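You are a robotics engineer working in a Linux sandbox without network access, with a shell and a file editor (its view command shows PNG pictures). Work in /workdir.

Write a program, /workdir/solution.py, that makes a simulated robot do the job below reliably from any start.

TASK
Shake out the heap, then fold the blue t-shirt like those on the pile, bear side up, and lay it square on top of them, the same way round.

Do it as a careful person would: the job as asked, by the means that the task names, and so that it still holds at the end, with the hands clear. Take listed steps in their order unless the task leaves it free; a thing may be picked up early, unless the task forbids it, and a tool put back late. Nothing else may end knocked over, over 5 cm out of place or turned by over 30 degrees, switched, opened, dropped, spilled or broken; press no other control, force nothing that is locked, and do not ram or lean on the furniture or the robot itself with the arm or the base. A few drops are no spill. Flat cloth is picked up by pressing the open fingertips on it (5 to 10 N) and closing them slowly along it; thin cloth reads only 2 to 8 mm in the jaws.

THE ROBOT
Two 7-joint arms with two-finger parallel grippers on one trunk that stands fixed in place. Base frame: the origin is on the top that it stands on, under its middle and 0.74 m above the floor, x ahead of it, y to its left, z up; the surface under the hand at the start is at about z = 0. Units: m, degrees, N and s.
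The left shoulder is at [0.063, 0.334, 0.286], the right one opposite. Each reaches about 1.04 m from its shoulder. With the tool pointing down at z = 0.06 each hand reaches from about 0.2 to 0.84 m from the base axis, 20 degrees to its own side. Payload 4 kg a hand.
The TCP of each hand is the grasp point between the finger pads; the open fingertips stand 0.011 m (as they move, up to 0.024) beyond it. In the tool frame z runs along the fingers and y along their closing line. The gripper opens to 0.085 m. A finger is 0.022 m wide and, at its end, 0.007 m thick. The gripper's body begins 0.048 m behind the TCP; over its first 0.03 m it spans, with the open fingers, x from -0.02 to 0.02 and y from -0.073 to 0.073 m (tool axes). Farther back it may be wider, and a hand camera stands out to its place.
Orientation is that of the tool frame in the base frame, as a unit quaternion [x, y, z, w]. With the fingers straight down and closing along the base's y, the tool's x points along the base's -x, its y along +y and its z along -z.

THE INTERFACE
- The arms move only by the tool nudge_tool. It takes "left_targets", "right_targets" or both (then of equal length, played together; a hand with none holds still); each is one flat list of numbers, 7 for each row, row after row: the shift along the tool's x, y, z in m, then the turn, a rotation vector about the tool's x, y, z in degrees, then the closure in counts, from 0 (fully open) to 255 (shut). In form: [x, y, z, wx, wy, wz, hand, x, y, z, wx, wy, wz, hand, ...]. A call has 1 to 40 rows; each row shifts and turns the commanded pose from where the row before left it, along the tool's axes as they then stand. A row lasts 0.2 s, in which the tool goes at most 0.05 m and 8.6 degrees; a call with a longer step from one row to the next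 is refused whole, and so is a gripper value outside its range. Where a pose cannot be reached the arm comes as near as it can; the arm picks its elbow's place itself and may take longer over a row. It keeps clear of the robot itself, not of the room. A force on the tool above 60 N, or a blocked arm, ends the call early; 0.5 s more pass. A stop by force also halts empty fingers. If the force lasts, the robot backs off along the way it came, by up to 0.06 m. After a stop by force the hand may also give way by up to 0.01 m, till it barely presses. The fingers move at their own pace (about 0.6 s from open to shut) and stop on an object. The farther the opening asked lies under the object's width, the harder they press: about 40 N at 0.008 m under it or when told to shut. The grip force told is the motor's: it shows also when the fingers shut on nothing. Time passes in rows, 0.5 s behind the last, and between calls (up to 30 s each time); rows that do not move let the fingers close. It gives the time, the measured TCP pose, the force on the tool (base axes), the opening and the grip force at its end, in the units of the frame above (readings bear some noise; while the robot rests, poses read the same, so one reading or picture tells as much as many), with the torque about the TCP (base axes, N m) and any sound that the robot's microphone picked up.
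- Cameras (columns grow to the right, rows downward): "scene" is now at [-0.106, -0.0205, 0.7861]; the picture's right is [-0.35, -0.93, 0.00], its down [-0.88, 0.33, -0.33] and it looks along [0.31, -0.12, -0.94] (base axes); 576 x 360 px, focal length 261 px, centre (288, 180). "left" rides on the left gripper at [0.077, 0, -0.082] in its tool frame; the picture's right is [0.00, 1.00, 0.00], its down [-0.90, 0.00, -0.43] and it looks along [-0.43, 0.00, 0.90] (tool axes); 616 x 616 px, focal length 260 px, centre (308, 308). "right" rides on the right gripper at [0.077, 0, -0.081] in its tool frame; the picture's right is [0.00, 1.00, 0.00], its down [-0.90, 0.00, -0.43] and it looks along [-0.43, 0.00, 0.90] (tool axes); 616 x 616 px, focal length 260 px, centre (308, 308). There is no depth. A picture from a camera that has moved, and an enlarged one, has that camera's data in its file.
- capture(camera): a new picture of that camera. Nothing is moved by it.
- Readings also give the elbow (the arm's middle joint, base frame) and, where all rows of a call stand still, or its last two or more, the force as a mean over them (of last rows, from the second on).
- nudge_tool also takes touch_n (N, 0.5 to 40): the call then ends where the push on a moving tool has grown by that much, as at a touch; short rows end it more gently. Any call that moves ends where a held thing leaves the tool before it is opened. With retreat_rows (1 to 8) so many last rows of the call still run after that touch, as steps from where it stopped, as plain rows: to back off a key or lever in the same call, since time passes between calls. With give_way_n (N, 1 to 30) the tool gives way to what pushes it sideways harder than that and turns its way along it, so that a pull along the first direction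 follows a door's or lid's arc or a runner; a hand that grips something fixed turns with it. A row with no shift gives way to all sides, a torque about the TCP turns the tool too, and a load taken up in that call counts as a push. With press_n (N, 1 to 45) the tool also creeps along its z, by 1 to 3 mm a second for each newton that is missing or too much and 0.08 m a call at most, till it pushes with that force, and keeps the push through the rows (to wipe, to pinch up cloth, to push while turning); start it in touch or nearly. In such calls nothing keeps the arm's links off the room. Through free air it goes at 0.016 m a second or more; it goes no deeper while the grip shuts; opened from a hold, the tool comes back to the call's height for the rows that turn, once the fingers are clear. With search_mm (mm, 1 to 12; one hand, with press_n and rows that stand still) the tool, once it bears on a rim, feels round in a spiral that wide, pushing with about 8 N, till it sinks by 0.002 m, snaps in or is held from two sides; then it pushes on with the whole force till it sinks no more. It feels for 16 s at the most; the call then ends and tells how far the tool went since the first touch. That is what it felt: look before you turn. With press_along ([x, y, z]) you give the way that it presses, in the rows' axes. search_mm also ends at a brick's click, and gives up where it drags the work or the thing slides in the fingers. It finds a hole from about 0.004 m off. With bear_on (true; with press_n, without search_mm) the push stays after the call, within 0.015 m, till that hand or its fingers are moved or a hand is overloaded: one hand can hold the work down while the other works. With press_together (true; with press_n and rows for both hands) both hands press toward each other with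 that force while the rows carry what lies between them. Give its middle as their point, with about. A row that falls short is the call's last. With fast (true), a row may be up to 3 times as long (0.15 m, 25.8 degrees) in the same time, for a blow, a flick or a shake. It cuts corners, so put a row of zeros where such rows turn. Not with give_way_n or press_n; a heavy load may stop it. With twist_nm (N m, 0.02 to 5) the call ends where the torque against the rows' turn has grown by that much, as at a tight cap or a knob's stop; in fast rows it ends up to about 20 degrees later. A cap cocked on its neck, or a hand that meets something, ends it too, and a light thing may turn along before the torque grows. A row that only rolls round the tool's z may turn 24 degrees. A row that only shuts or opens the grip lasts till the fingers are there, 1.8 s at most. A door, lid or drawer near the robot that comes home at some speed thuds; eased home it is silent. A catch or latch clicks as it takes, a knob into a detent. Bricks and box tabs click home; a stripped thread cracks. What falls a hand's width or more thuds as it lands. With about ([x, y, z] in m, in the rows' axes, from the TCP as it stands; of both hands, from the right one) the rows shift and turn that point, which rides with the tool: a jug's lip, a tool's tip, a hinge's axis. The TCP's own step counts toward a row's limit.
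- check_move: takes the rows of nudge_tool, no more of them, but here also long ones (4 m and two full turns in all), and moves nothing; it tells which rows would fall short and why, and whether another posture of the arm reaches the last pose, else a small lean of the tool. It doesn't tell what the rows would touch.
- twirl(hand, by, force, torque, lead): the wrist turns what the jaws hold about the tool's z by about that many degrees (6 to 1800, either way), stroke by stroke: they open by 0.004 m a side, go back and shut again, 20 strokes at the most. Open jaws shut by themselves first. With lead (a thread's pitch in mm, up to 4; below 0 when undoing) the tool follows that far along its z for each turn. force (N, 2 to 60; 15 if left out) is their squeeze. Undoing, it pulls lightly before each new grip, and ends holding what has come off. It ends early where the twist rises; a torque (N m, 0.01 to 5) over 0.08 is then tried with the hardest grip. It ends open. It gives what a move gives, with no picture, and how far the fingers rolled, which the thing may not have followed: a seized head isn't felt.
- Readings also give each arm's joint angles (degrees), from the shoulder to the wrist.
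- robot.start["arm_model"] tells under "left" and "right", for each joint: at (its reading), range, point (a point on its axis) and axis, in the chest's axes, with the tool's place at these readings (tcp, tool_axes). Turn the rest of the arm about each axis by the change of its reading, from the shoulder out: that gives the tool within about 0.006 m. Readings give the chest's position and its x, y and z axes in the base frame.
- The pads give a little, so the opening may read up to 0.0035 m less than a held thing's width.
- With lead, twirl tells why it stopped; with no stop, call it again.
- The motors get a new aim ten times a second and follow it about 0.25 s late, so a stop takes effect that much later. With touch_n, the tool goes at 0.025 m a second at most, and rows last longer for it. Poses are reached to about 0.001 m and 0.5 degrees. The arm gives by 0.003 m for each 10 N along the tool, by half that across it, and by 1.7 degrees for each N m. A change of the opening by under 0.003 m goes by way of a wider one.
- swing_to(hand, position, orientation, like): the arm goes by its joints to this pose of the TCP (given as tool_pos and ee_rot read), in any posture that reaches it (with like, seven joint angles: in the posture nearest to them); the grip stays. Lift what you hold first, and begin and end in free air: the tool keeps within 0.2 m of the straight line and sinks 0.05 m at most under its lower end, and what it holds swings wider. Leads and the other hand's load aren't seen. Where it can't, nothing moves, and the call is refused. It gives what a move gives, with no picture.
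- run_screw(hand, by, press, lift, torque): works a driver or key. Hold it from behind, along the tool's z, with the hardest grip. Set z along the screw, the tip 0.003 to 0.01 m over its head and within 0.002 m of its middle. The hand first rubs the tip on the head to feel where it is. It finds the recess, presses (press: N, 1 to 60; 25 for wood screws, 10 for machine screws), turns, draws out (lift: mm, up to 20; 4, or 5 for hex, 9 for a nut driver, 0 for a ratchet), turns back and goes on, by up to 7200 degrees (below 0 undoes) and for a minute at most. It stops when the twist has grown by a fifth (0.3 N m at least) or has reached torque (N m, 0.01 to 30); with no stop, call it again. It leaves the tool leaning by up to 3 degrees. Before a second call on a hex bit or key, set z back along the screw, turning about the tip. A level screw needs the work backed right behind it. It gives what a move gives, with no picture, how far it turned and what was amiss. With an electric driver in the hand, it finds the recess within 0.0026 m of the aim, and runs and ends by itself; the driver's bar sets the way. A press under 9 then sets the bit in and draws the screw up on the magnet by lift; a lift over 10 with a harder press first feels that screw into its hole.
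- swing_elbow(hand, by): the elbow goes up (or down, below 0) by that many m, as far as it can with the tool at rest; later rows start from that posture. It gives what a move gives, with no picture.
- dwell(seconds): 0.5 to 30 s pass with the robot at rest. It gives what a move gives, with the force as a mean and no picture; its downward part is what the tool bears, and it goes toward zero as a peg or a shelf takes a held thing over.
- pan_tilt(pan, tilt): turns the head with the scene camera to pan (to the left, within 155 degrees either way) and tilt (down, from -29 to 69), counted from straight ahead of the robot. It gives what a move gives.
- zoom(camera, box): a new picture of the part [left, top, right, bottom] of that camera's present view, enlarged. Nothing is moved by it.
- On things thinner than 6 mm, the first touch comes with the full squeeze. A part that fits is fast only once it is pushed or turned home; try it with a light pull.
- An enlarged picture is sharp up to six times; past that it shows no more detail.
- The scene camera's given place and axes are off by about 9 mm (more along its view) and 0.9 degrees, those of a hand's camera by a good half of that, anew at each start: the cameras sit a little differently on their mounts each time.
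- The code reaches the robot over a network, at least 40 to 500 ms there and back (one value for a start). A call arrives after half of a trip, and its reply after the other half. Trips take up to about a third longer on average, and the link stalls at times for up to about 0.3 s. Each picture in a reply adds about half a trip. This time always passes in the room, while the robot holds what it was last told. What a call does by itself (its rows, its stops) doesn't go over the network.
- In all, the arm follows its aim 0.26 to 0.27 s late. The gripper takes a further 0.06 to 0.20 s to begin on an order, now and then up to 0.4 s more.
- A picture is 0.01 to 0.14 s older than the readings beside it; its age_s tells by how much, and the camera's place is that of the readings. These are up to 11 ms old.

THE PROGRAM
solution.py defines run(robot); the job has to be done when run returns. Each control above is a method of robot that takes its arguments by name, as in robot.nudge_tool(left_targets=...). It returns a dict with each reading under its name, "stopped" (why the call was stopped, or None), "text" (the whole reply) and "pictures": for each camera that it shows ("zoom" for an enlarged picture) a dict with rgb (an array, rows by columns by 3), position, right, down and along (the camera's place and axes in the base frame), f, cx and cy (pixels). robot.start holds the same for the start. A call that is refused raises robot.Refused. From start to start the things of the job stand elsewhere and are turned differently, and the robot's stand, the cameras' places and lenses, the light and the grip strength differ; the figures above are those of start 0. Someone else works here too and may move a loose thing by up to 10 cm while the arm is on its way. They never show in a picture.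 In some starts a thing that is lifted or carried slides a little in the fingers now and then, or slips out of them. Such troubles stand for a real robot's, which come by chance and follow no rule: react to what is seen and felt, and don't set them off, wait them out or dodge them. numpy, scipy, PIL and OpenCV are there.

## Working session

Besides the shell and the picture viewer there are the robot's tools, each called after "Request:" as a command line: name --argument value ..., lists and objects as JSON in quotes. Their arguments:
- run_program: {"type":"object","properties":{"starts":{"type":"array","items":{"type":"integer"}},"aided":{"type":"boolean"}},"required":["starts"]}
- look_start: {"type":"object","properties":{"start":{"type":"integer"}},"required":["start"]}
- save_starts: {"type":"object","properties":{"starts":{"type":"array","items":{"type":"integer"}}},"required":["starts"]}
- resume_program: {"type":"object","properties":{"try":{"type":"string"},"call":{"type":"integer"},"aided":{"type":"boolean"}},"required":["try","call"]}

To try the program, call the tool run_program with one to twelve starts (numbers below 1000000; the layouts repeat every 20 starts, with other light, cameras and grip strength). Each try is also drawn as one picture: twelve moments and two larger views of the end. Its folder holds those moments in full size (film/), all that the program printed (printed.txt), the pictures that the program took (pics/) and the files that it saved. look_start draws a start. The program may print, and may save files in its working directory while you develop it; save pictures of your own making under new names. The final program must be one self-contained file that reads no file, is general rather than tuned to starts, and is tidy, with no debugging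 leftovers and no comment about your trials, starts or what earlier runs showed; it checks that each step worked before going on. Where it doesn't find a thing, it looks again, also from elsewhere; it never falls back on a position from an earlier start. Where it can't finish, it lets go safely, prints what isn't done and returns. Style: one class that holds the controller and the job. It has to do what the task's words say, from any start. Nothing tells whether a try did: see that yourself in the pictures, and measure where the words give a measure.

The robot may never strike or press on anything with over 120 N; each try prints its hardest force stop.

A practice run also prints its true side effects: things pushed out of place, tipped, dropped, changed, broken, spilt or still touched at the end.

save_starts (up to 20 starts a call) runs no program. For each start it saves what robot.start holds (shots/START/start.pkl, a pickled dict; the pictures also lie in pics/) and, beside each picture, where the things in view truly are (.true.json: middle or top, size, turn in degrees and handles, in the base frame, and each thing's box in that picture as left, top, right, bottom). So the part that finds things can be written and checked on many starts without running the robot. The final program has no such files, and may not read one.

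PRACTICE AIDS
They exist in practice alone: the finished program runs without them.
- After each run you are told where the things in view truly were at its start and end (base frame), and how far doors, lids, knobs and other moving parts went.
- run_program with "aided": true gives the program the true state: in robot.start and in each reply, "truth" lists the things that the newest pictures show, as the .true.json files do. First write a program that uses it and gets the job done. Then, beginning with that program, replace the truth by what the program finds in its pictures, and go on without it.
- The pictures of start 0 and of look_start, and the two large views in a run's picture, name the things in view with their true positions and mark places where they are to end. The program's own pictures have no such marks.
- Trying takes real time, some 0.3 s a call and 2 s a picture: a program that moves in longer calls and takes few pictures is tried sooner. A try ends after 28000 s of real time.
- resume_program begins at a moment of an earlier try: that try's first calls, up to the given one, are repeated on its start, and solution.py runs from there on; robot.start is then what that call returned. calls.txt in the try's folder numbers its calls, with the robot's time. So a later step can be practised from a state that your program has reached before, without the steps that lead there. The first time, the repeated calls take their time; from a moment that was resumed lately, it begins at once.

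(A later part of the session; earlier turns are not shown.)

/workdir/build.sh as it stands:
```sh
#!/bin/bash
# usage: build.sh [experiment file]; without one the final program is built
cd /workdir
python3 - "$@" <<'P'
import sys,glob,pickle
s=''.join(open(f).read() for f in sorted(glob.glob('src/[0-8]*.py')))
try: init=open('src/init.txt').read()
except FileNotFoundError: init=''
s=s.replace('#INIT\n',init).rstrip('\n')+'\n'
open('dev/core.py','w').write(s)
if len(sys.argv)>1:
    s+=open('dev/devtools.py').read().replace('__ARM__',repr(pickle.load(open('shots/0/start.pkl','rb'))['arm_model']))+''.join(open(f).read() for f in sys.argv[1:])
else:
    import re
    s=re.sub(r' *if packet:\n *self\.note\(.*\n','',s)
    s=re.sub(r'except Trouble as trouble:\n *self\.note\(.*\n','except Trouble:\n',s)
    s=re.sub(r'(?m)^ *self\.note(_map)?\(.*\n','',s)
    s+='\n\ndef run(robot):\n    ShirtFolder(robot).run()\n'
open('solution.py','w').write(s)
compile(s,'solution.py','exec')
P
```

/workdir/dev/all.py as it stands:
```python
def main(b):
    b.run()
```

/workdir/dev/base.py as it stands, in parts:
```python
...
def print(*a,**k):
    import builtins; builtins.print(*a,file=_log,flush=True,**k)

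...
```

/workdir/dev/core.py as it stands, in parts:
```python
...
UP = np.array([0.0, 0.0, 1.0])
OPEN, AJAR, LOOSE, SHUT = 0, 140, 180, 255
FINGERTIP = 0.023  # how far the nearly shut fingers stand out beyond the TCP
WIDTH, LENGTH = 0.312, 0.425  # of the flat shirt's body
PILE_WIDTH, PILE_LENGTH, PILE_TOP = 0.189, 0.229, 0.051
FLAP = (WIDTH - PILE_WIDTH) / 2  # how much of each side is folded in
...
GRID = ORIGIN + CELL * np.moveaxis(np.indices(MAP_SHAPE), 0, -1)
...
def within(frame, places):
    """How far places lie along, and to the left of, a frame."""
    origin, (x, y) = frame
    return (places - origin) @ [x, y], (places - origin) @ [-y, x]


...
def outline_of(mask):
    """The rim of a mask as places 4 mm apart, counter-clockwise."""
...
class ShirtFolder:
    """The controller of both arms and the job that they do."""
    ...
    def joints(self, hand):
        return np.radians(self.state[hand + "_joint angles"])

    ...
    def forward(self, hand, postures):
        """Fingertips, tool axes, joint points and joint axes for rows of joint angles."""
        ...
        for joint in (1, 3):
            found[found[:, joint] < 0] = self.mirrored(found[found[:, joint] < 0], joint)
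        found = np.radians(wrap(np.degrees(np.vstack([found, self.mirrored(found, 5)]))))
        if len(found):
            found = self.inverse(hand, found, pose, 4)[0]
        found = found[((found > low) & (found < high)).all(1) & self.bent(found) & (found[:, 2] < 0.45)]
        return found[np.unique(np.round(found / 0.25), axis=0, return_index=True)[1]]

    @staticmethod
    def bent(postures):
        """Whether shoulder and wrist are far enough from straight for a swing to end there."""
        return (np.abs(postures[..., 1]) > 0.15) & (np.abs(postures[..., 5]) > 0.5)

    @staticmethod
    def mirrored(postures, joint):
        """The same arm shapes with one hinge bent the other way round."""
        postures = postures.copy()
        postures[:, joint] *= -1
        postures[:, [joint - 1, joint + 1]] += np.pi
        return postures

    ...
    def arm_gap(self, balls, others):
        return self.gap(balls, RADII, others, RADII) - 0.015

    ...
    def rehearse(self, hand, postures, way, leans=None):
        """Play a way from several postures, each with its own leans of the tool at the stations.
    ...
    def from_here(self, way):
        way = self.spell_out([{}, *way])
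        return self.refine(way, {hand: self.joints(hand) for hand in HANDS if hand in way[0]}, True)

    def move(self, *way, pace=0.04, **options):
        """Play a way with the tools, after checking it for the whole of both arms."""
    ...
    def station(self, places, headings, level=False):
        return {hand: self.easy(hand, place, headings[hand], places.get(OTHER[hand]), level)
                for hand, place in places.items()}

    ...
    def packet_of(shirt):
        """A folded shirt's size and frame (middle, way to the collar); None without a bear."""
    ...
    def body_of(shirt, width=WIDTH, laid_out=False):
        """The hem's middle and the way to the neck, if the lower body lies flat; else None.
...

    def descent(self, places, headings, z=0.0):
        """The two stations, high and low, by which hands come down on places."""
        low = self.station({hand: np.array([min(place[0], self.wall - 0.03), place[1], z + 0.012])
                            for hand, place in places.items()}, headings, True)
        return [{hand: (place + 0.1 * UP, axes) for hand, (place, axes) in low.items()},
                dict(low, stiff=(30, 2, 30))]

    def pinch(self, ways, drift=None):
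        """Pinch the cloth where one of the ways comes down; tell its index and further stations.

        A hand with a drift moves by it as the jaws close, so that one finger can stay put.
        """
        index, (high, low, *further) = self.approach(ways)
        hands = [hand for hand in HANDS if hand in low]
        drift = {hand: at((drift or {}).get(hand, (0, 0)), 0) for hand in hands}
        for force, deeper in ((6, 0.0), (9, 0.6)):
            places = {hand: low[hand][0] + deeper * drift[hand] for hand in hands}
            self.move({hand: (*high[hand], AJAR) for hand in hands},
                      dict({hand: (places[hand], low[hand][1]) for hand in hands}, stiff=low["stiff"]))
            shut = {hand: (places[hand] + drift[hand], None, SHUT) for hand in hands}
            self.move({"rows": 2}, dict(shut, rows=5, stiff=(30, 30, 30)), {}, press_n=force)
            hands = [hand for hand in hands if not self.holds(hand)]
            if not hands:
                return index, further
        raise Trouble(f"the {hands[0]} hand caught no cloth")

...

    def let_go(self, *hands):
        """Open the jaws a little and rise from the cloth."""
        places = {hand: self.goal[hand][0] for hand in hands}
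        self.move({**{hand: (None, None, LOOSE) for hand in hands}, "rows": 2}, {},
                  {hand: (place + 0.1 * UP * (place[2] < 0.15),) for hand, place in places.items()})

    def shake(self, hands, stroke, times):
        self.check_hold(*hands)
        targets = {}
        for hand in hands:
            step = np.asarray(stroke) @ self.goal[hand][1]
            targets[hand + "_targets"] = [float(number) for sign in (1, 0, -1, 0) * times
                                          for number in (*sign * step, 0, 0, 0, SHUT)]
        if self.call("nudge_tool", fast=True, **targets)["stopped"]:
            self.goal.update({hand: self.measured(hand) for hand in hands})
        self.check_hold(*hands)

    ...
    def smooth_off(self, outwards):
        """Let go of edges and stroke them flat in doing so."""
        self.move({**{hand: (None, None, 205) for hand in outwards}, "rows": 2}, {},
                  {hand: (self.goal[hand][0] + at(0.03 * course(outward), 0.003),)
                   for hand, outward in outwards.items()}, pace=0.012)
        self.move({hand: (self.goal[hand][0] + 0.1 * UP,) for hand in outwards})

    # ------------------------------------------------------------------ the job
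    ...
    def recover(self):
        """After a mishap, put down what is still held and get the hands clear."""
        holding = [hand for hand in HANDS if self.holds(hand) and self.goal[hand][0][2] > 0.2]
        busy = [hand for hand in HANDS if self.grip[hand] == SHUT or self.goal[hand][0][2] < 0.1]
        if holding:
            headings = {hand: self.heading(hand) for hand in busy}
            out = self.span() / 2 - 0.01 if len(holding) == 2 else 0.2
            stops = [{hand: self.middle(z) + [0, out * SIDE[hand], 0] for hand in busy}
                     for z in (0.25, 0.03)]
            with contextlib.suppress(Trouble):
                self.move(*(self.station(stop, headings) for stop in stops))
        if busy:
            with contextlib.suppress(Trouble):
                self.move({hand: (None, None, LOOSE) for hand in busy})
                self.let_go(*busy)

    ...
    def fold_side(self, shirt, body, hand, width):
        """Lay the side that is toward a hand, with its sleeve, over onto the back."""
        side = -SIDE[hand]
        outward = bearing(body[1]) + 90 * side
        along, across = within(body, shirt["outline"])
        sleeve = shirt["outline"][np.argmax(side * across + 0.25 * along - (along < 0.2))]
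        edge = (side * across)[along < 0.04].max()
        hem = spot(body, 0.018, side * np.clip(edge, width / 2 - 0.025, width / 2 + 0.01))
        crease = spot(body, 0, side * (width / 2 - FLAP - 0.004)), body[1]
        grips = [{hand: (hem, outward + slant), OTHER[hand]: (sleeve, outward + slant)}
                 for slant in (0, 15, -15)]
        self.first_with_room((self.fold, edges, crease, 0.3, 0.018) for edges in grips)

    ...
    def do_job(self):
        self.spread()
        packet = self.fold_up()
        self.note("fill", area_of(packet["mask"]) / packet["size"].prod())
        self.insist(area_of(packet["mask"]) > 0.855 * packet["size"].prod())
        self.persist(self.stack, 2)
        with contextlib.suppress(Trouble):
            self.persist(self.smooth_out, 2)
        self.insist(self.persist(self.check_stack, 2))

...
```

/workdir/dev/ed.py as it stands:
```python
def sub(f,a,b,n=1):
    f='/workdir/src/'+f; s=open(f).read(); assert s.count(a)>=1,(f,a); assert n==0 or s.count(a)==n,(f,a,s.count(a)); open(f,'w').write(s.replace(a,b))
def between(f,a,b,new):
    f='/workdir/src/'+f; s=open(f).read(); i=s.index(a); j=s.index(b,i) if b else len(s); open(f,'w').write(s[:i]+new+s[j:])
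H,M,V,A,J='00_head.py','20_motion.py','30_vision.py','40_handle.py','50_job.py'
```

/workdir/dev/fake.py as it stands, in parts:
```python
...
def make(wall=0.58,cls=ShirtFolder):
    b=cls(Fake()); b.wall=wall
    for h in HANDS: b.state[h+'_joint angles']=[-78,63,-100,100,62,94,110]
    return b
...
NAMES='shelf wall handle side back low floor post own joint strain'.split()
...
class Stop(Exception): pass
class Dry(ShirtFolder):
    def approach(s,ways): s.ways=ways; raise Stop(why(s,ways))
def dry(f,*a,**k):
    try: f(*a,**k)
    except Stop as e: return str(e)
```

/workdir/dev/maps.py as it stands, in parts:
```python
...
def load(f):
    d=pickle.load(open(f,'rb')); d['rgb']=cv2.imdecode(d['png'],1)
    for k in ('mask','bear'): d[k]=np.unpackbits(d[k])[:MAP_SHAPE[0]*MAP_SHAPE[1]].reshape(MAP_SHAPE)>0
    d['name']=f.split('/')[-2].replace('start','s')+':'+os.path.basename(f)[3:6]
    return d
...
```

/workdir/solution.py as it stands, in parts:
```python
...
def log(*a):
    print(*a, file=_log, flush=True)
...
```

View /workdir/pics/a.png

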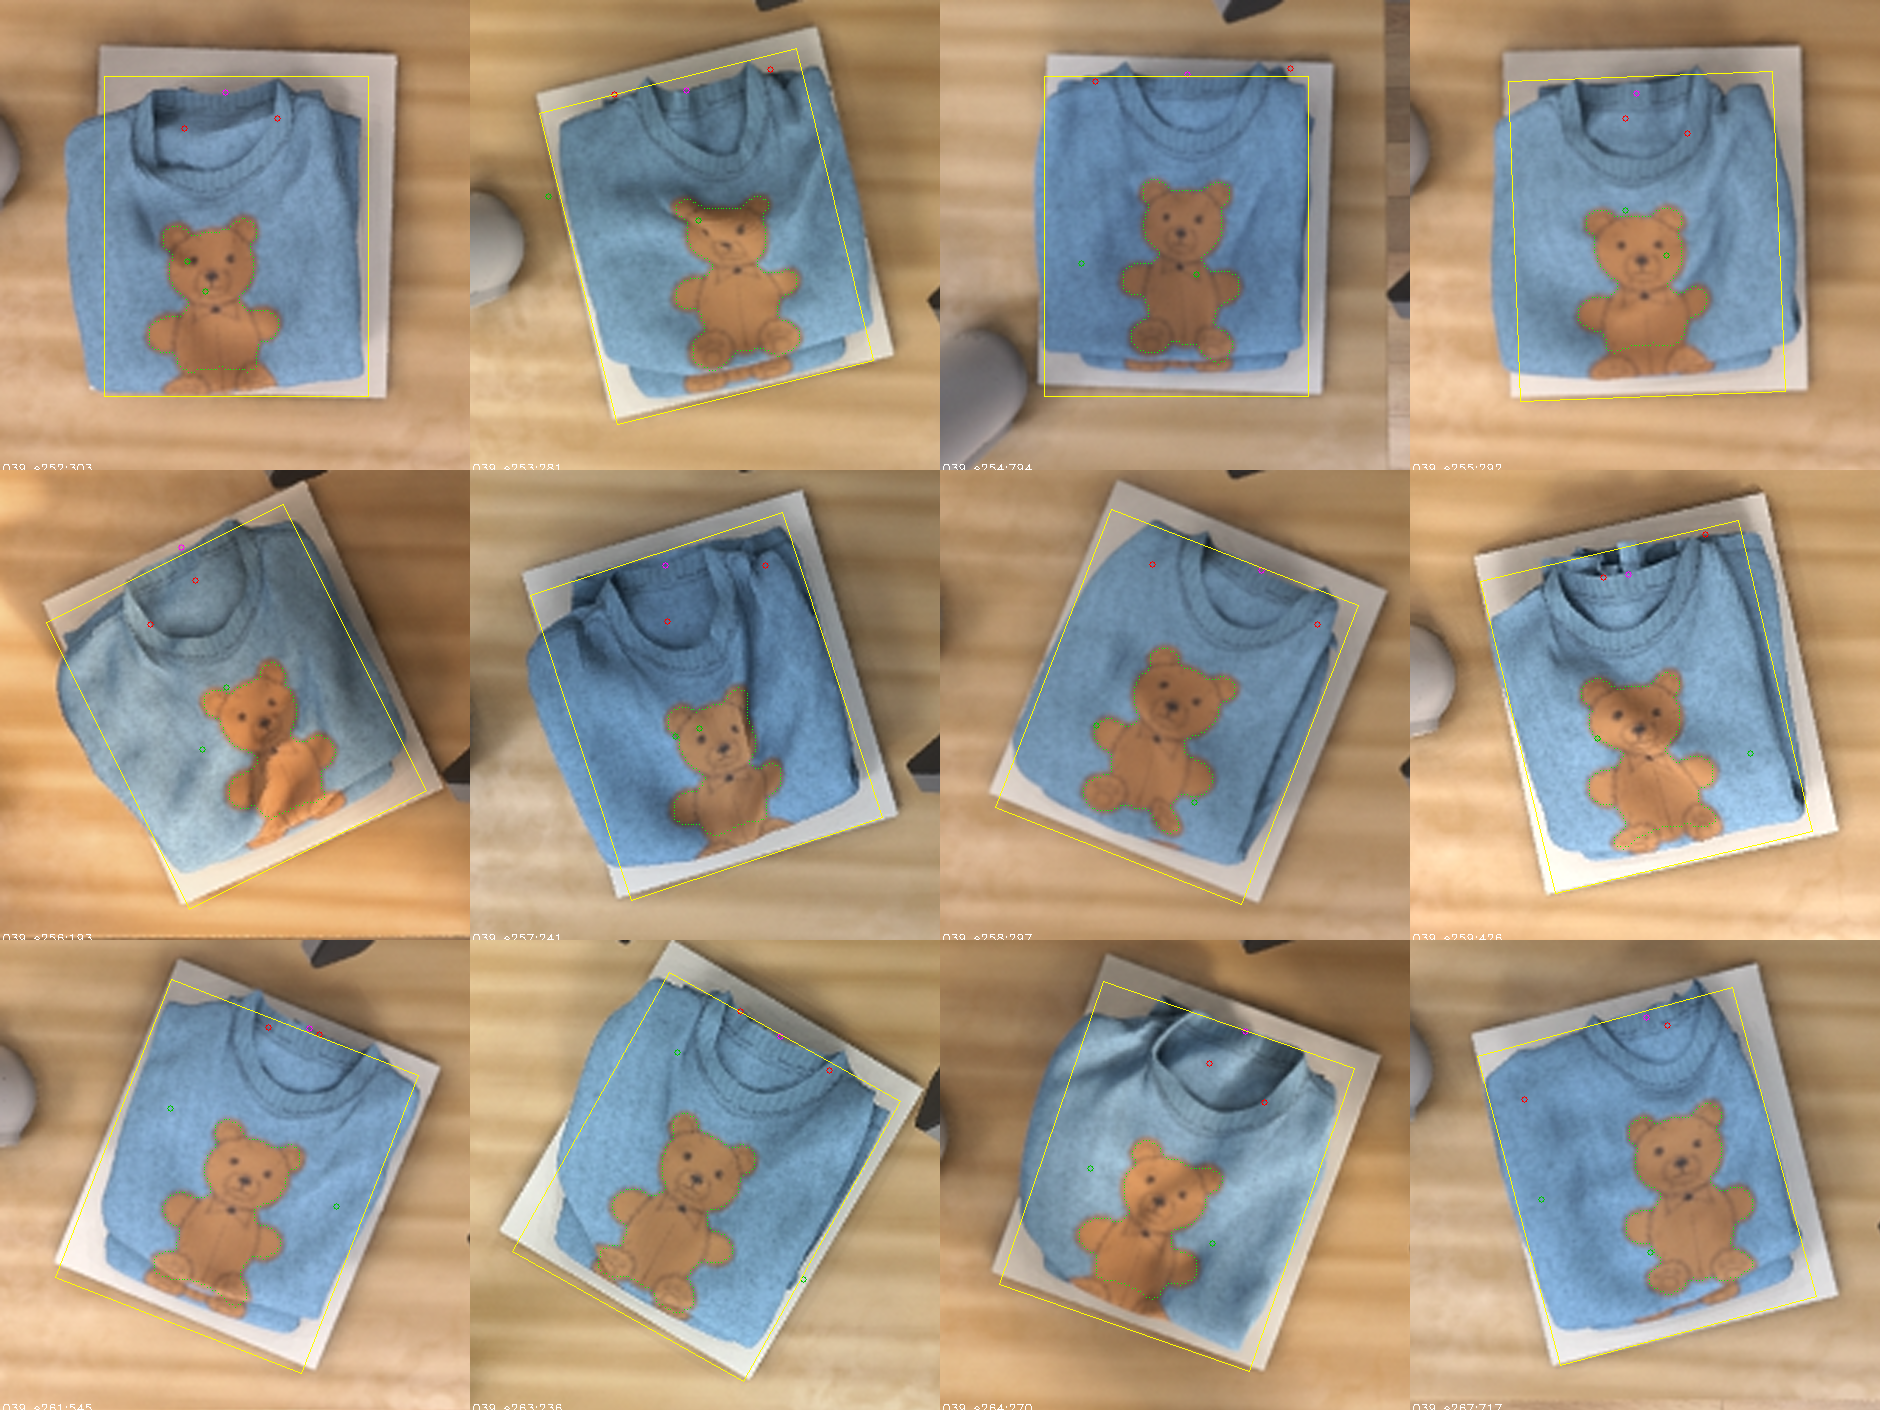

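```bash
cd /workdir && sed -n '/^\[29[5-9]\]/,/^\[312\]/p' runs/039_start254/log.txt | cut -c1-330 | head -40; cat > dev/slv.py <<'E'
# sleeves through the folds: slv.py RUN...
import sys,re; sys.path.insert(0,'/workdir/dev')
from maps import *
T=lambda D,name='blue t-shirt':next(t for t in D['truth'] if t['name']==name)
sh=lambda D:dict(mask=D['mask'],bear=D['bear'],outline=outline_of(D['mask']),middle=GRID[D['mask']].mean(0))
rows=[]
for d in [d for r in sys.argv[1:] for d in sorted(glob.glob(f'/workdir/runs/{r}_start*'))]:
    n=0;flat=two=None
    for l in open(d+'/log.txt'):
        m=re.match(r'\[(\d+)\]',l)
        if m: n=int(m.group(1))
        if 'NOTE sides 0' in l: flat=n
        if 'NOTE sides 2' in l: two=n
        if 'NOTE fill' in l:
            F,S,P=(load(f'{d}/map{k:03d}.pkl') for k in (flat,two,n))
            if not F['truth']: continue
            b0=ShirtFolder.body_of(sh(F),laid_out=True); b2=ShirtFolder.body_of(sh(S),PILE_WIDTH,laid_out=True); p=ShirtFolder.packet_of(sh(P))
            c=lambda D:np.array(T(D)['own_corners'])[2:,:2]
            for k in range(2):
                s=np.sign(within(b0,c(F)[k])[1]); al,ac=within(b0,sh(F)['outline'])
                g=np.argmax(s*ac+0.25*al-(al<0.2))
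                rows.append((-s*within((np.array(T(P)['centre'][:2]),p['frame'][1]),c(P)[k])[1],d[-3:],'LR'[int(s>0)],s*within(b0,c(F)[k])[1]-WIDTH/2,T(F)['own_corners'][2+k][2],s*ac[g]-WIDTH/2,al[g],s*within(b2,c(S)[k])[1],float(l.split()[-1])))
for r in sorted(rows)[::-1]: print('packet %+.3f %s %s flat out %+.3f z %.3f grip out %.3f along %.3f strip %+.3f fill %.3f'%r)
E
python3 dev/slv.py 036 037 039
```

```text
[295] nudge_tool real 4.9 t=778.0 smooth_off<fold<first_with_room | l [0.3441, 0.0347, 0.1451] w 0.0166 F [-0.2, 0.3, 0.8] q [-5, 69, -100, 112, -110, -83, -108] m 0.079 e 1.7 | r [0.6193, -0.0621, 0.1307] w 0.0166 F [0.6, -0.1, 0.1] q [-28, 81, -89, 110, 115, 50, 84] m 0.030 e 6.5
[296] swing_to real 2.4 t=780.6 retire<park | l [0.4986, 0.3072, 0.1744] w 0.0166 F [0.1, 0.1, 0.5] q [-42, 65, -97, 101, -115, -88, -107] m 0.069 dq 2 like [-42, 66, -98, 101, -114, -90, -108]
[297] swing_to real 1.3 t=783.0 retire<park | l [0.4542, 0.5608, 0.2026] w 0.0166 F [-0.3, 0.1, -0.4] q [-72, 60, -93, 92, -120, -92, -106] m 0.059 dq 4 like [-71, 64, -97, 92, -116, -96, -108]
   route 2 cpu 0.05
[298] swing_to real 1.4 t=785.6 retire<park | r [0.435, -0.0739, 0.3546] w 0.0166 F [-0.8, -0.8, 0.6] q [-40, 60, -125, 127, 89, 62, 74] m 0.040 dq 2 like [-39, 61, -126, 127, 90, 64, 75]
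[299] swing_to real 0.8 t=786.8 retire<park | r [0.4149, -0.0774, 0.3619] w 0.0166 F [0.2, -0.7, 0.6] q [-41, 59, -129, 128, 87, 63, 74] m 0.036 dq 2 like [-40, 59, -129, 128, 87, 65, 74]
[300] swing_to real 1.5 t=790.1 retire<park | r [0.4548, -0.5593, 0.2034] w 0.0166 F [-0.6, -0.3, 0.9] q [-72, 62, -95, 92, 62, 93, 86] m 0.056 dq 3 like [-71, 64, -97, 92, 64, 96, 84]
[301] zoom real 0.5 t=790.1 close_up<look<fold_up<do_job
   truth {'own_corners': [[0.611, 0.011, 0.027], [0.638, -0.059, 0.018], [0.34, 0.002, 0.022], [0.294, 0.01, 0.008]], 'neck': [0.222, -0.005, 0.005], 'lies_open': 0.53, 'top_z': 0.031}
   NOTE sides 2 -0.015297582338810553 -0.000944902609878423 0.43178558409354767
[302] swing_to real 2.9 t=798.0 approach<pinch | l [0.3802, 0.1689, 0.1298] w 0.0166 F [0.0, -0.4, 0.3] q [-35, 80, -99, 107, -126, -81, 8] m 0.087 dq 3 like [-34, 82, -102, 107, -124, -83, 6]
[303] swing_to real 1.1 t=801.1 approach<pinch | l [0.2603, 0.0774, 0.1294] w 0.0166 F [0.6, -0.5, -0.1] q [-19, 92, -106, 114, -126, -81, 51] m 0.074 dq 1 like [-19, 91, -105, 114, -126, -80, 52]
[304] swing_to real 1.1 t=803.8 approach<pinch | r [0.3396, -0.1481, 0.135] w 0.0166 F [-0.4, -0.6, 0.7] q [-35, 59, -78, 113, 32, 58, 84] m 0.054 dq 1 like [-35, 60, -79, 113, 32, 59, 83]
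[305] swing_to real 0.6 t=805.3 approach<pinch | r [0.2507, -0.0796, 0.1299] w 0.0166 F [0.6, -0.8, 0.9] q [-24, 59, -74, 119, 23, 48, 82] m 0.050 dq 0 like [-24, 59, -74, 119, 23, 48, 83]
[306] nudge_tool real 2.2 t=807.0 pinch<take_edges<fold | l [0.2595, 0.0781, 0.0275] w 0.0391 F [-0.3, -0.3, 0.3] q [-21, 102, -96, 115, -114, -78, 55] m 0.053 e 2.4 | r [0.253, -0.0799, 0.0292] w 0.0384 F [0.0, -0.1, -0.8] q [-18, 69, -61, 120, 33, 38, 84] m 0.058 e 2.6
[307] nudge_tool real 9.0 t=809.3 pinch<take_edges<fold | l [0.2661, 0.0628, 0.0276] w 0.0033 F [-1.2, 2.0, 8.8] q [-19, 102, -96, 113, -114, -77, 56] m 0.056 e 3.7 | r [0.2606, -0.0653, 0.0273] w 0.0031 F [-0.6, -3.2, 9.4] q [-16, 69, -61, 118, 33, 38, 84] m 0.061 e 2.9
[308] nudge_tool real 26.0 t=814.3 fold<first_with_room<fold_top | l [0.6271, 0.043, 0.0388] w 0.0032 F [-0.5, 0.3, 1.4] q [-16, 93, -85, 111, -42, -72, -66] m 0.026 e 1.8 | r [0.6238, -0.0883, 0.0388] w 0.0026 F [-0.5, -0.7, -0.2] q [-3, 55, -30, 115, -13, -30, 39] m 0.019 e 2.3
   plan room 0.013 under way True lean 12 cpu 0.03
[309] nudge_tool real 11.5 t=816.7 smooth_off<fold<first_with_room | l [0.6427, 0.0626, 0.0387] w 0.0169 F [0.3, -0.2, 0.8] q [-15, 97, -81, 115, -24, -81, -74] m 0.013 e 2.0 | r [0.6357, -0.1105, 0.0391] w 0.0176 F [0.4, 0.8, 1.3] q [1, 55, -26, 118, -15, -40, 41] m 0.018 e 3.2
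   plan room -0.027 under way True lean 3 cpu 0.03
   NOTE trouble the arms have no room to go on
[310] nudge_tool real 5.2 t=817.9 recover<fold_up<do_job | l [0.6423, 0.0624, 0.0384] w 0.0247 F [0.4, 0.5, -0.7] q [-15, 98, -81, 115, -24, -81, -74] m 0.014 e 2.2 | r [0.6357, -0.1113, 0.0383] w 0.0253 F [0.6, -0.8, 0.1] q [1, 55, -26, 118, -15, -40, 41] m 0.019 e 3.9
   plan room -0.027 under way True lean 3 cpu 0.05
   route 2 cpu 0.06
[311] swing_to real 13.9 t=820.7 retire<park | l [0.5969, 0.2429, 0.0207] w 0.0275 F [1.7, -2.1, 4.3] q [-25, 85, -81, 116, -58, -89, -68] m 0.049 dq 3 like [-25, 83, -79, 116, -59, -86, -70]
[312] swing_to real 10.5 t=823.5 retire<park | l [0.464, 0.3876, 0.0544] w 0.0249 F [-0.7, -0.5, -1.0] q [-34, 64, -72, 117, -97, -84, -64] m 0.067 dq 6 like [-34, 68, -77, 117, -95, -90, -65]
packet +0.115 245 L flat out -0.018 z 0.001 grip out 0.026 along 0.354 strip +0.077 fill 0.837
packet +0.115 253 L flat out -0.026 z 0.001 grip out 0.015 along 0.353 strip +0.072 fill 0.856
packet +0.111 263 L flat out -0.025 z 0.001 grip out 0.018 along 0.361 strip +0.076 fill 0.886
packet +0.101 246 L flat out -0.035 z 0.001 grip out 0.014 along 0.363 strip +0.079 fill 0.854
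packet +0.101 247 L flat out -0.012 z 0.001 grip out 0.027 along 0.352 strip +0.077 fill 0.901
packet +0.098 246 R flat out -0.023 z 0.005 grip out 0.018 along 0.353 strip +0.076 fill 0.882
packet +0.097 263 R flat out -0.003 z 0.003 grip out 0.027 along 0.361 strip +0.061 fill 0.886
packet +0.092 267 L flat out -0.000 z 0.001 grip out 0.030 along 0.346 strip +0.062 fill 0.926
packet +0.085 243 R flat out -0.019 z 0.004 grip out 0.029 along 0.297 strip +0.055 fill 0.911
packet +0.079 240 L flat out -0.005 z 0.005 grip out 0.050 along 0.276 strip +0.048 fill 0.906
packet +0.077 248 L flat out -0.027 z 0.001 grip out 0.038 along 0.271 strip +0.070 fill 0.899
packet +0.075 244 L flat out +0.021 z 0.001 grip out 0.035 along 0.321 strip +0.058 fill 0.942
packet +0.074 218 L flat out -0.019 z 0.001 grip out 0.019 along 0.363 strip +0.073 fill 0.910
packet +0.073 250 R flat out -0.015 z 0.001 grip out 0.036 along 0.297 strip +0.052 fill 0.907
packet +0.073 261 R flat out +0.004 z 0.002 grip out 0.025 along 0.339 strip +0.057 fill 0.942
packet +0.072 243 L flat out +0.006 z 0.001 grip out 0.033 along 0.347 strip +0.037 fill 0.911
packet +0.070 261 L flat out +0.005 z 0.001 grip out 0.024 along 0.343 strip +0.072 fill 0.942
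packet +0.068 246 L flat out -0.022 z 0.001 grip out 0.019 along 0.360 strip +0.062 fill 0.882
packet +0.067 267 L flat out -0.003 z 0.001 grip out 0.022 along 0.309 strip +0.062 fill 0.925
packet +0.066 248 R flat out -0.021 z 0.001 grip out 0.026 along 0.358 strip +0.058 fill 0.899
packet +0.066 254 L flat out +0.003 z 0.001 grip out 0.025 along 0.356 strip +0.086 fill 0.909
packet +0.065 216 L flat out -0.048 z 0.010 grip out 0.010 along 0.371 strip +0.067 fill 0.887
packet +0.065 214 L flat out -0.042 z 0.018 grip out 0.010 along 0.370 strip +0.065 fill 0.894
packet +0.064 244 R flat out +0.001 z 0.011 grip out 0.032 along 0.334 strip +0.033 fill 0.942
packet +0.063 240 R flat out -0.016 z 0.001 grip out 0.020 along 0.355 strip +0.075 fill 0.906
packet +0.062 259 R flat out -0.009 z 0.001 grip out 0.027 along 0.347 strip +0.062 fill 0.935
packet +0.060 264 L flat out -0.002 z 0.027 grip out 0.031 along 0.349 strip +0.010 fill 0.890
packet +0.058 267 R flat out -0.002 z 0.008 grip out 0.015 along 0.339 strip +0.045 fill 0.926
packet +0.057 215 L flat out -0.013 z 0.001 grip out 0.027 along 0.354 strip +0.073 fill 0.922
packet +0.055 258 L flat out +0.004 z 0.001 grip out 0.035 along 0.339 strip +0.050 fill 0.914
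packet +0.055 221 L flat out +0.003 z 0.013 grip out 0.041 along 0.363 strip +0.004 fill 0.913
packet +0.053 245 R flat out -0.012 z 0.001 grip out 0.029 along 0.342 strip +0.033 fill 0.837
packet +0.051 212 R flat out +0.008 z 0.008 grip out 0.038 along 0.321 strip +0.022 fill 0.894
packet +0.051 219 L flat out +0.033 z 0.004 grip out 0.048 along 0.316 strip +0.010 fill 0.905
packet +0.050 251 R flat out -0.029 z 0.015 grip out 0.019 along 0.367 strip +0.048 fill 0.882
packet +0.050 251 L flat out -0.045 z 0.012 grip out 0.005 along 0.375 strip +0.058 fill 0.882
packet +0.050 241 L flat out +0.034 z 0.016 grip out 0.043 along 0.343 strip +0.021 fill 0.893
packet +0.049 264 R flat out -0.007 z 0.007 grip out 0.031 along 0.286 strip +0.032 fill 0.890
packet +0.049 225 L flat out -0.012 z 0.001 grip out 0.043 along 0.277 strip +0.040 fill 0.951
packet +0.049 259 L flat out -0.009 z 0.001 grip out 0.013 along 0.355 strip +0.055 fill 0.935
packet +0.048 245 L flat out -0.013 z 0.006 grip out 0.024 along 0.350 strip +0.049 fill 0.896
packet +0.044 217 L flat out -0.023 z 0.011 grip out 0.030 along 0.349 strip +0.044 fill 0.891
packet +0.043 214 R flat out +0.066 z 0.015 grip out 0.071 along 0.332 strip -0.022 fill 0.894
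packet +0.043 218 R flat out -0.000 z 0.007 grip out 0.034 along 0.351 strip +0.039 fill 0.910
packet +0.042 224 L flat out +0.041 z 0.001 grip out 0.037 along 0.316 strip +0.018 fill 0.914
packet +0.041 224 R flat out -0.010 z 0.009 grip out 0.037 along 0.278 strip +0.023 fill 0.914
packet +0.039 258 R flat out +0.001 z 0.009 grip out 0.034 along 0.347 strip +0.045 fill 0.914
packet +0.035 245 R flat out -0.008 z 0.007 grip out 0.033 along 0.327 strip +0.029 fill 0.896
packet +0.032 216 R flat out +0.044 z 0.011 grip out 0.062 along 0.290 strip -0.021 fill 0.887
packet +0.031 256 L flat out -0.038 z 0.016 grip out 0.023 along 0.366 strip +0.050 fill 0.876
packet +0.030 213 L flat out -0.022 z 0.007 grip out 0.022 along 0.358 strip +0.072 fill 0.827
packet +0.028 248 L flat out +0.071 z 0.006 grip out 0.080 along 0.331 strip -0.032 fill 0.906
packet +0.027 243 L flat out -0.010 z 0.015 grip out 0.036 along 0.362 strip +0.005 fill 0.887
packet +0.026 254 R flat out -0.012 z 0.005 grip out 0.038 along 0.329 strip +0.025 fill 0.909
packet +0.026 246 R flat out +0.007 z 0.004 grip out 0.032 along 0.327 strip +0.016 fill 0.854
packet +0.026 252 L flat out -0.015 z 0.015 grip out 0.031 along 0.344 strip +0.009 fill 0.899
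packet +0.024 247 R flat out +0.037 z 0.010 grip out 0.043 along 0.313 strip -0.017 fill 0.901
packet +0.024 257 L flat out -0.005 z 0.049 grip out 0.022 along 0.336 strip -0.001 fill 0.900
packet +0.018 255 R flat out +0.042 z 0.009 grip out 0.053 along 0.305 strip -0.010 fill 0.911
packet +0.018 255 L flat out -0.005 z 0.018 grip out 0.031 along 0.362 strip +0.014 fill 0.911
packet +0.016 222 R flat out -0.014 z 0.010 grip out 0.038 along 0.362 strip +0.007 fill 0.933
packet +0.014 221 R flat out -0.025 z 0.016 grip out 0.032 along 0.364 strip +0.011 fill 0.913
packet +0.012 250 L flat out +0.060 z 0.002 grip out 0.069 along 0.331 strip -0.020 fill 0.907
packet +0.007 241 R flat out -0.025 z 0.015 grip out 0.034 along 0.332 strip +0.002 fill 0.893
packet +0.007 261 L flat out -0.019 z 0.012 grip out 0.026 along 0.372 strip +0.052 fill 0.924
packet +0.004 215 R flat out +0.026 z 0.005 grip out 0.041 along 0.330 strip +0.013 fill 0.922
packet +0.001 256 R flat out -0.022 z 0.010 grip out 0.027 along 0.357 strip +0.020 fill 0.876
packet -0.001 261 R flat out -0.000 z 0.011 grip out 0.046 along 0.351 strip +0.009 fill 0.924
packet -0.001 253 R flat out -0.004 z 0.013 grip out 0.044 along 0.342 strip -0.013 fill 0.856
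packet -0.003 267 R flat out +0.043 z 0.001 grip out 0.056 along 0.329 strip -0.009 fill 0.925
packet -0.003 225 R flat out +0.033 z 0.011 grip out 0.049 along 0.311 strip -0.016 fill 0.951
packet -0.003 249 L flat out +0.055 z 0.013 grip out 0.071 along 0.308 strip -0.027 fill 0.876
packet -0.004 248 R flat out -0.019 z 0.018 grip out 0.033 along 0.359 strip +0.015 fill 0.906
packet -0.005 222 L flat out -0.036 z 0.017 grip out 0.025 along 0.361 strip +0.034 fill 0.933
packet -0.010 249 R flat out +0.078 z 0.002 grip out 0.082 along 0.319 strip -0.040 fill 0.876
packet -0.011 257 R flat out +0.077 z 0.014 grip out 0.085 along 0.324 strip -0.048 fill 0.900
packet -0.016 242 R flat out +0.076 z 0.013 grip out 0.082 along 0.318 strip -0.056 fill 0.926
packet -0.017 252 R flat out -0.019 z 0.014 grip out 0.029 along 0.340 strip +0.001 fill 0.899
packet -0.019 242 L flat out +0.070 z 0.007 grip out 0.075 along 0.336 strip -0.039 fill 0.926
packet -0.020 213 R flat out -0.001 z 0.007 grip out 0.032 along 0.351 strip +0.032 fill 0.827
packet -0.027 217 R flat out +0.069 z 0.019 grip out 0.082 along 0.305 strip -0.059 fill 0.891
packet -0.028 212 L flat out +0.082 z 0.004 grip out 0.083 along 0.312 strip -0.041 fill 0.894
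packet -0.028 219 R flat out +0.001 z 0.017 grip out 0.044 along 0.360 strip -0.007 fill 0.905
packet -0.030 243 R flat out +0.083 z 0.007 grip out 0.084 along 0.333 strip -0.060 fill 0.887
```

```bash
cd /workdir && cat > /tmp/e.py <<'E'
import sys; sys.path.insert(0,'/workdir/dev')
from ed import *
sub(A,'''        index, (high, low, *further) = self.approach(ways)
''','''        ways = [way + [self.above(way[-1])] for way in ways]
        index, (high, low, *further, _) = self.approach(ways)
''')
sub(A,'''    def descent(self''','''    @staticmethod
    def above(station, height=0.1):
        return {hand: (place + height * UP, axes) for hand, (place, axes) in station.items()}

    def descent(self''')
sub(A,'''        return [{hand: (place + 0.1 * UP, axes) for hand, (place, axes) in low.items()},
                dict(low, stiff=(30, 2, 30))]
''','''        return [self.above(low), dict(low, stiff=(30, 2, 30))]
''')
between(A,'    def let_go(','    def shake(self','''    def rise(self, *hands):
        """Lift hands off the cloth, as far as the arms have room."""
        low = {hand: self.goal[hand] for hand in hands if self.goal[hand][0][2] < 0.15}
        if low:
            roomy = (z for z in (0.1, 0.07, 0.05) if self.from_here([self.above(low, z)])[0] > -0.005)
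            self.move(self.above(low, next(roomy, 0.035)))

    def let_go(self, *hands):
        """Open the jaws a little and rise from the cloth."""
        self.move({**{hand: (None, None, LOOSE) for hand in hands}, "rows": 2}, {})
        self.rise(*hands)

''')
sub(A,'''        self.move({hand: (self.goal[hand][0] + 0.1 * UP,) for hand in outwards})
''','''        self.rise(*outwards)
''')
sub(J,'''                self.move({hand: (None, None, LOOSE) for hand in busy})
''','')
sub(J,'''        sleeve = shirt["outline"][np.argmax(side * across + 0.25 * along - (along < 0.2))]
''','''        sleeve = shirt["outline"][np.argmax(side * across - 0.4 * np.abs(along - CUFF))]
''')
sub(H,'''PILE_WIDTH, PILE''','''CUFF = 0.305  # how far from the hem the sleeves end
PILE_WIDTH, PILE''')
sub(J,'> 0.855 *','> 0.865 *')
E
python3 /tmp/e.py; ./build.sh dev/all.py; cat > /tmp/t.py <<'E'
import sys; sys.path.insert(0,'/workdir/dev')
from fake import *
b=make(0.684)
b.state['left_joint angles']=[-15, 97, -81, 115, -24, -81, -74]; b.state['right_joint angles']=[1, 55, -26, 118, -15, -40, 41]
for h in HANDS:
    p,T,_,_=b.forward(h,b.joints(h)[None]); b.goal[h]=(p[0],T[0])
for z in (0.1,0.07,0.05,0.035):
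    room,way,post=b.from_here([b.above(dict(b.goal),z)])
    print(z,round(room,3),[(NAMES[np.unravel_index(m.argmin(),m.shape)[0]],m.min().round(3)) for m in (b.rehearse(h,post[h][None],way)[2] for h in HANDS)])
E
python3 /tmp/t.py; cat dev/replan.py
```

```text
0.1 0.021 [('wall', np.float64(0.021)), ('shelf', np.float64(0.021))]
0.07 0.021 [('wall', np.float64(0.021)), ('wall', np.float64(0.029))]
0.05 0.022 [('wall', np.float64(0.021)), ('shelf', np.float64(0.028))]
0.035 0.023 [('wall', np.float64(0.021)), ('shelf', np.float64(0.023))]
import os; os.environ['OMP_NUM_THREADS']=os.environ['OPENBLAS_NUM_THREADS']='1'
import sys,re; sys.path.insert(0,'/workdir/dev')
from maps import *
from fake import *
from multiprocessing import Pool
class All(Dry):
    def first_with_room(s,steps): s.out=[dry(m,*a) for m,*a in steps]
def job(f):
    D=load(f); b=make(D['wall'],All); b.lane=D['lane']; b.pile=D['pile']; b.note=lambda *a:0
    sh=dict(mask=D['mask'],bear=D['bear'],outline=outline_of(D['mask']),middle=GRID[D['mask']].mean(0))
    if b.folded(sh): return
    c,body=b.sides_folded(sh)
    if str(c) not in sys.argv[2]: return
    b.fold_top(sh,body) if c==2 else b.fold_side(sh,body,HANDS[c],WIDTH-c*FLAP)
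    return f"{D['name']} {c} wall {D['wall']:.3f} x {sh['outline'][:,0].min():.3f} {sh['outline'][:,0].max():.3f} y {sh['middle'][1]:.3f} "+' || '.join(o[:int(sys.argv[3])] for o in b.out)
F=[f'{d}/map{int(m.group(1)):03d}.pkl' for d in sorted(glob.glob(f'/workdir/runs/{sys.argv[1]}_start*')) for l in open(d+'/log.txt') if (m:=re.match(r'\[(\d+)\] zoom.*fold_up',l))]
with Pool() as p: print(*[r for r in p.map(job,F,1) if r],sep='\n')
```

```bash
cd /workdir && cat > /tmp/t.py <<'E'
import sys; sys.path.insert(0,'/workdir/dev')
from fake import *
from maps import load
D=load('/workdir/runs/039_start254/map301.pkl'); print(D['wall'])
for wall in (D['wall'],):
  for seed in range(8):
    b=make(wall); r=np.random.default_rng(seed)
    b.state['left_joint angles']=np.array([-15, 97, -81, 115, -24, -81, -74])+r.uniform(-.5,.5,7); b.state['right_joint angles']=np.array([1, 55, -26, 118, -15, -40, 41])+r.uniform(-.5,.5,7)
    for h,t in zip(HANDS,([0.6427, 0.0626, 0.0387],[0.6357, -0.1105, 0.0391])):
        p,T,_,_=b.forward(h,b.joints(h)[None]); b.goal[h]=(t+FINGERTIP*T[0][:,2],T[0])
    for z in (0.1,0.07,0.05):
        room,way,post=b.from_here([b.above(dict(b.goal),z)])
        R=[b.rehearse(h,post[h][None],way) for h in HANDS]
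        print(z,round(room,3),[(NAMES[np.unravel_index(m.argmin(),m.shape)[0]],float(m.min().round(3))) for _,_,m in R],b.arm_gap(R[0][1],R[1][1]).min().round(3),end=' | ')
    print()
E
python3 /tmp/t.py
```

```text
0.674
0.1 0.015 [('wall', 0.013), ('wall', 0.018)] 0.017 | 0.07 0.016 [('wall', 0.013), ('wall', 0.018)] 0.084 | 0.05 0.016 [('wall', 0.013), ('wall', 0.018)] 0.084 | 
0.1 0.015 [('wall', 0.013), ('wall', 0.016)] 0.086 | 0.07 0.015 [('wall', 0.013), ('wall', 0.018)] 0.086 | 0.05 0.016 [('wall', 0.013), ('wall', 0.019)] 0.075 | 
0.1 0.016 [('wall', 0.013), ('wall', 0.019)] 0.02 | 0.07 0.015 [('wall', 0.013), ('wall', 0.019)] 0.083 | 0.05 0.016 [('wall', 0.013), ('wall', 0.019)] 0.072 | 
0.1 -0.027 [('wall', 0.013), ('shelf', -0.027)] 0.084 | 0.07 0.015 [('wall', 0.013), ('wall', 0.018)] 0.084 | 0.05 0.016 [('wall', 0.013), ('wall', 0.019)] 0.075 | 
0.1 0.016 [('wall', 0.013), ('wall', 0.019)] 0.027 | 0.07 0.016 [('wall', 0.013), ('wall', 0.018)] 0.084 | 0.05 0.016 [('wall', 0.013), ('wall', 0.019)] 0.084 | 
0.1 0.016 [('wall', 0.013), ('wall', 0.019)] 0.03 | 0.07 0.015 [('wall', 0.013), ('wall', 0.019)] 0.083 | 0.05 0.016 [('wall', 0.013), ('wall', 0.019)] 0.072 | 
0.1 0.015 [('wall', 0.013), ('wall', 0.015)] 0.085 | 0.07 0.015 [('wall', 0.013), ('wall', 0.019)] 0.085 | 0.05 0.016 [('wall', 0.013), ('wall', 0.019)] 0.072 | 
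0.1 -0.026 [('wall', 0.013), ('shelf', -0.026)] 0.084 | 0.07 0.015 [('wall', 0.013), ('wall', 0.018)] 0.085 | 0.05 0.016 [('wall', 0.013), ('wall', 0.019)] 0.075 | 
```

```bash
cd /workdir && cat > dev/replan2.py <<'E'
import os; os.environ['OMP_NUM_THREADS']=os.environ['OPENBLAS_NUM_THREADS']='1'
import sys,re; sys.path.insert(0,'/workdir/dev')
from maps import *
from fake import *
class First(Dry):
    def first_with_room(s,steps):
        out=[]
        for m,*a in steps:
            out.append(m.__name__[:5]+' '+dry(m,*a)[:9])
            if 'NONE' not in out[-1]: break
        raise Stop(','.join(out))
def job(a):
    f,kind=a
    D=load(f); b=make(D['wall'],First); b.lane=D['lane']; b.pile=D['pile']; b.note=lambda *a:0
    if not D['mask'].any(): return
    sh=dict(mask=D['mask'],bear=D['bear'],outline=outline_of(D['mask']),middle=GRID[D['mask']].mean(0))
    b.look=b.find_shirt=lambda:sh; b.find_pile=lambda:0
    try: r=dry(getattr(b,kind))
    except Trouble as t: r=None
    return r and (kind,D['name'],r)
F=[(f'{d}/map{int(m.group(1)):03d}.pkl',{'find_shirt':'spread'}.get(m.group(2),m.group(2))) for r in sys.argv[1:] for d in sorted(glob.glob(f'/workdir/runs/{r}_start*')) for l in open(d+'/log.txt') if (m:=re.match(r'\[(\d+)\] zoom.*<look<(fold_up|stack|find_shirt)',l))]
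with Pool() as p: R=[r for r in p.map(job,F,1) if r]
for k in ('spread','fold_up','stack'):
    Q=[r for r in R if r[0]==k]; print(k,len(Q),[r[1:] for r in Q if 'NONE' in r[2]], np.percentile([float(m.group(0)) for r in Q if (m:=re.search(r'-?\d\.\d{3}',r[2]))],[0,10,50]))
E
time python3 dev/replan2.py 039
```

```text
Traceback (most recent call last):
  File "/workdir/dev/replan2.py", line 22, in <module>
    with Pool() as p: R=[r for r in p.map(job,F,1) if r]
         ^^^^
NameError: name 'Pool' is not defined. Did you mean: 'bool'?

real	0m0.405s
user	0m0.357s
sys	0m0.048s
```

```bash
cd /workdir && sed -i 's/^from fake import \*/from fake import *\nfrom multiprocessing import Pool/' dev/replan2.py && time python3 dev/replan2.py 039
```

```text
spread 117 [] [0.005 0.018 0.022]
fold_up 45 [] [0.014 0.018 0.021]
stack 14 [] [0.018 0.02  0.025]
real	2m4.621s
user	4m4.607s
sys	0m1.707s
```

```bash
cd /workdir && python3 dev/m8.py 0.6 9 039_start254:320:706 039_start267:280:600 039_start259:100:324
```

```text
(no output)
```

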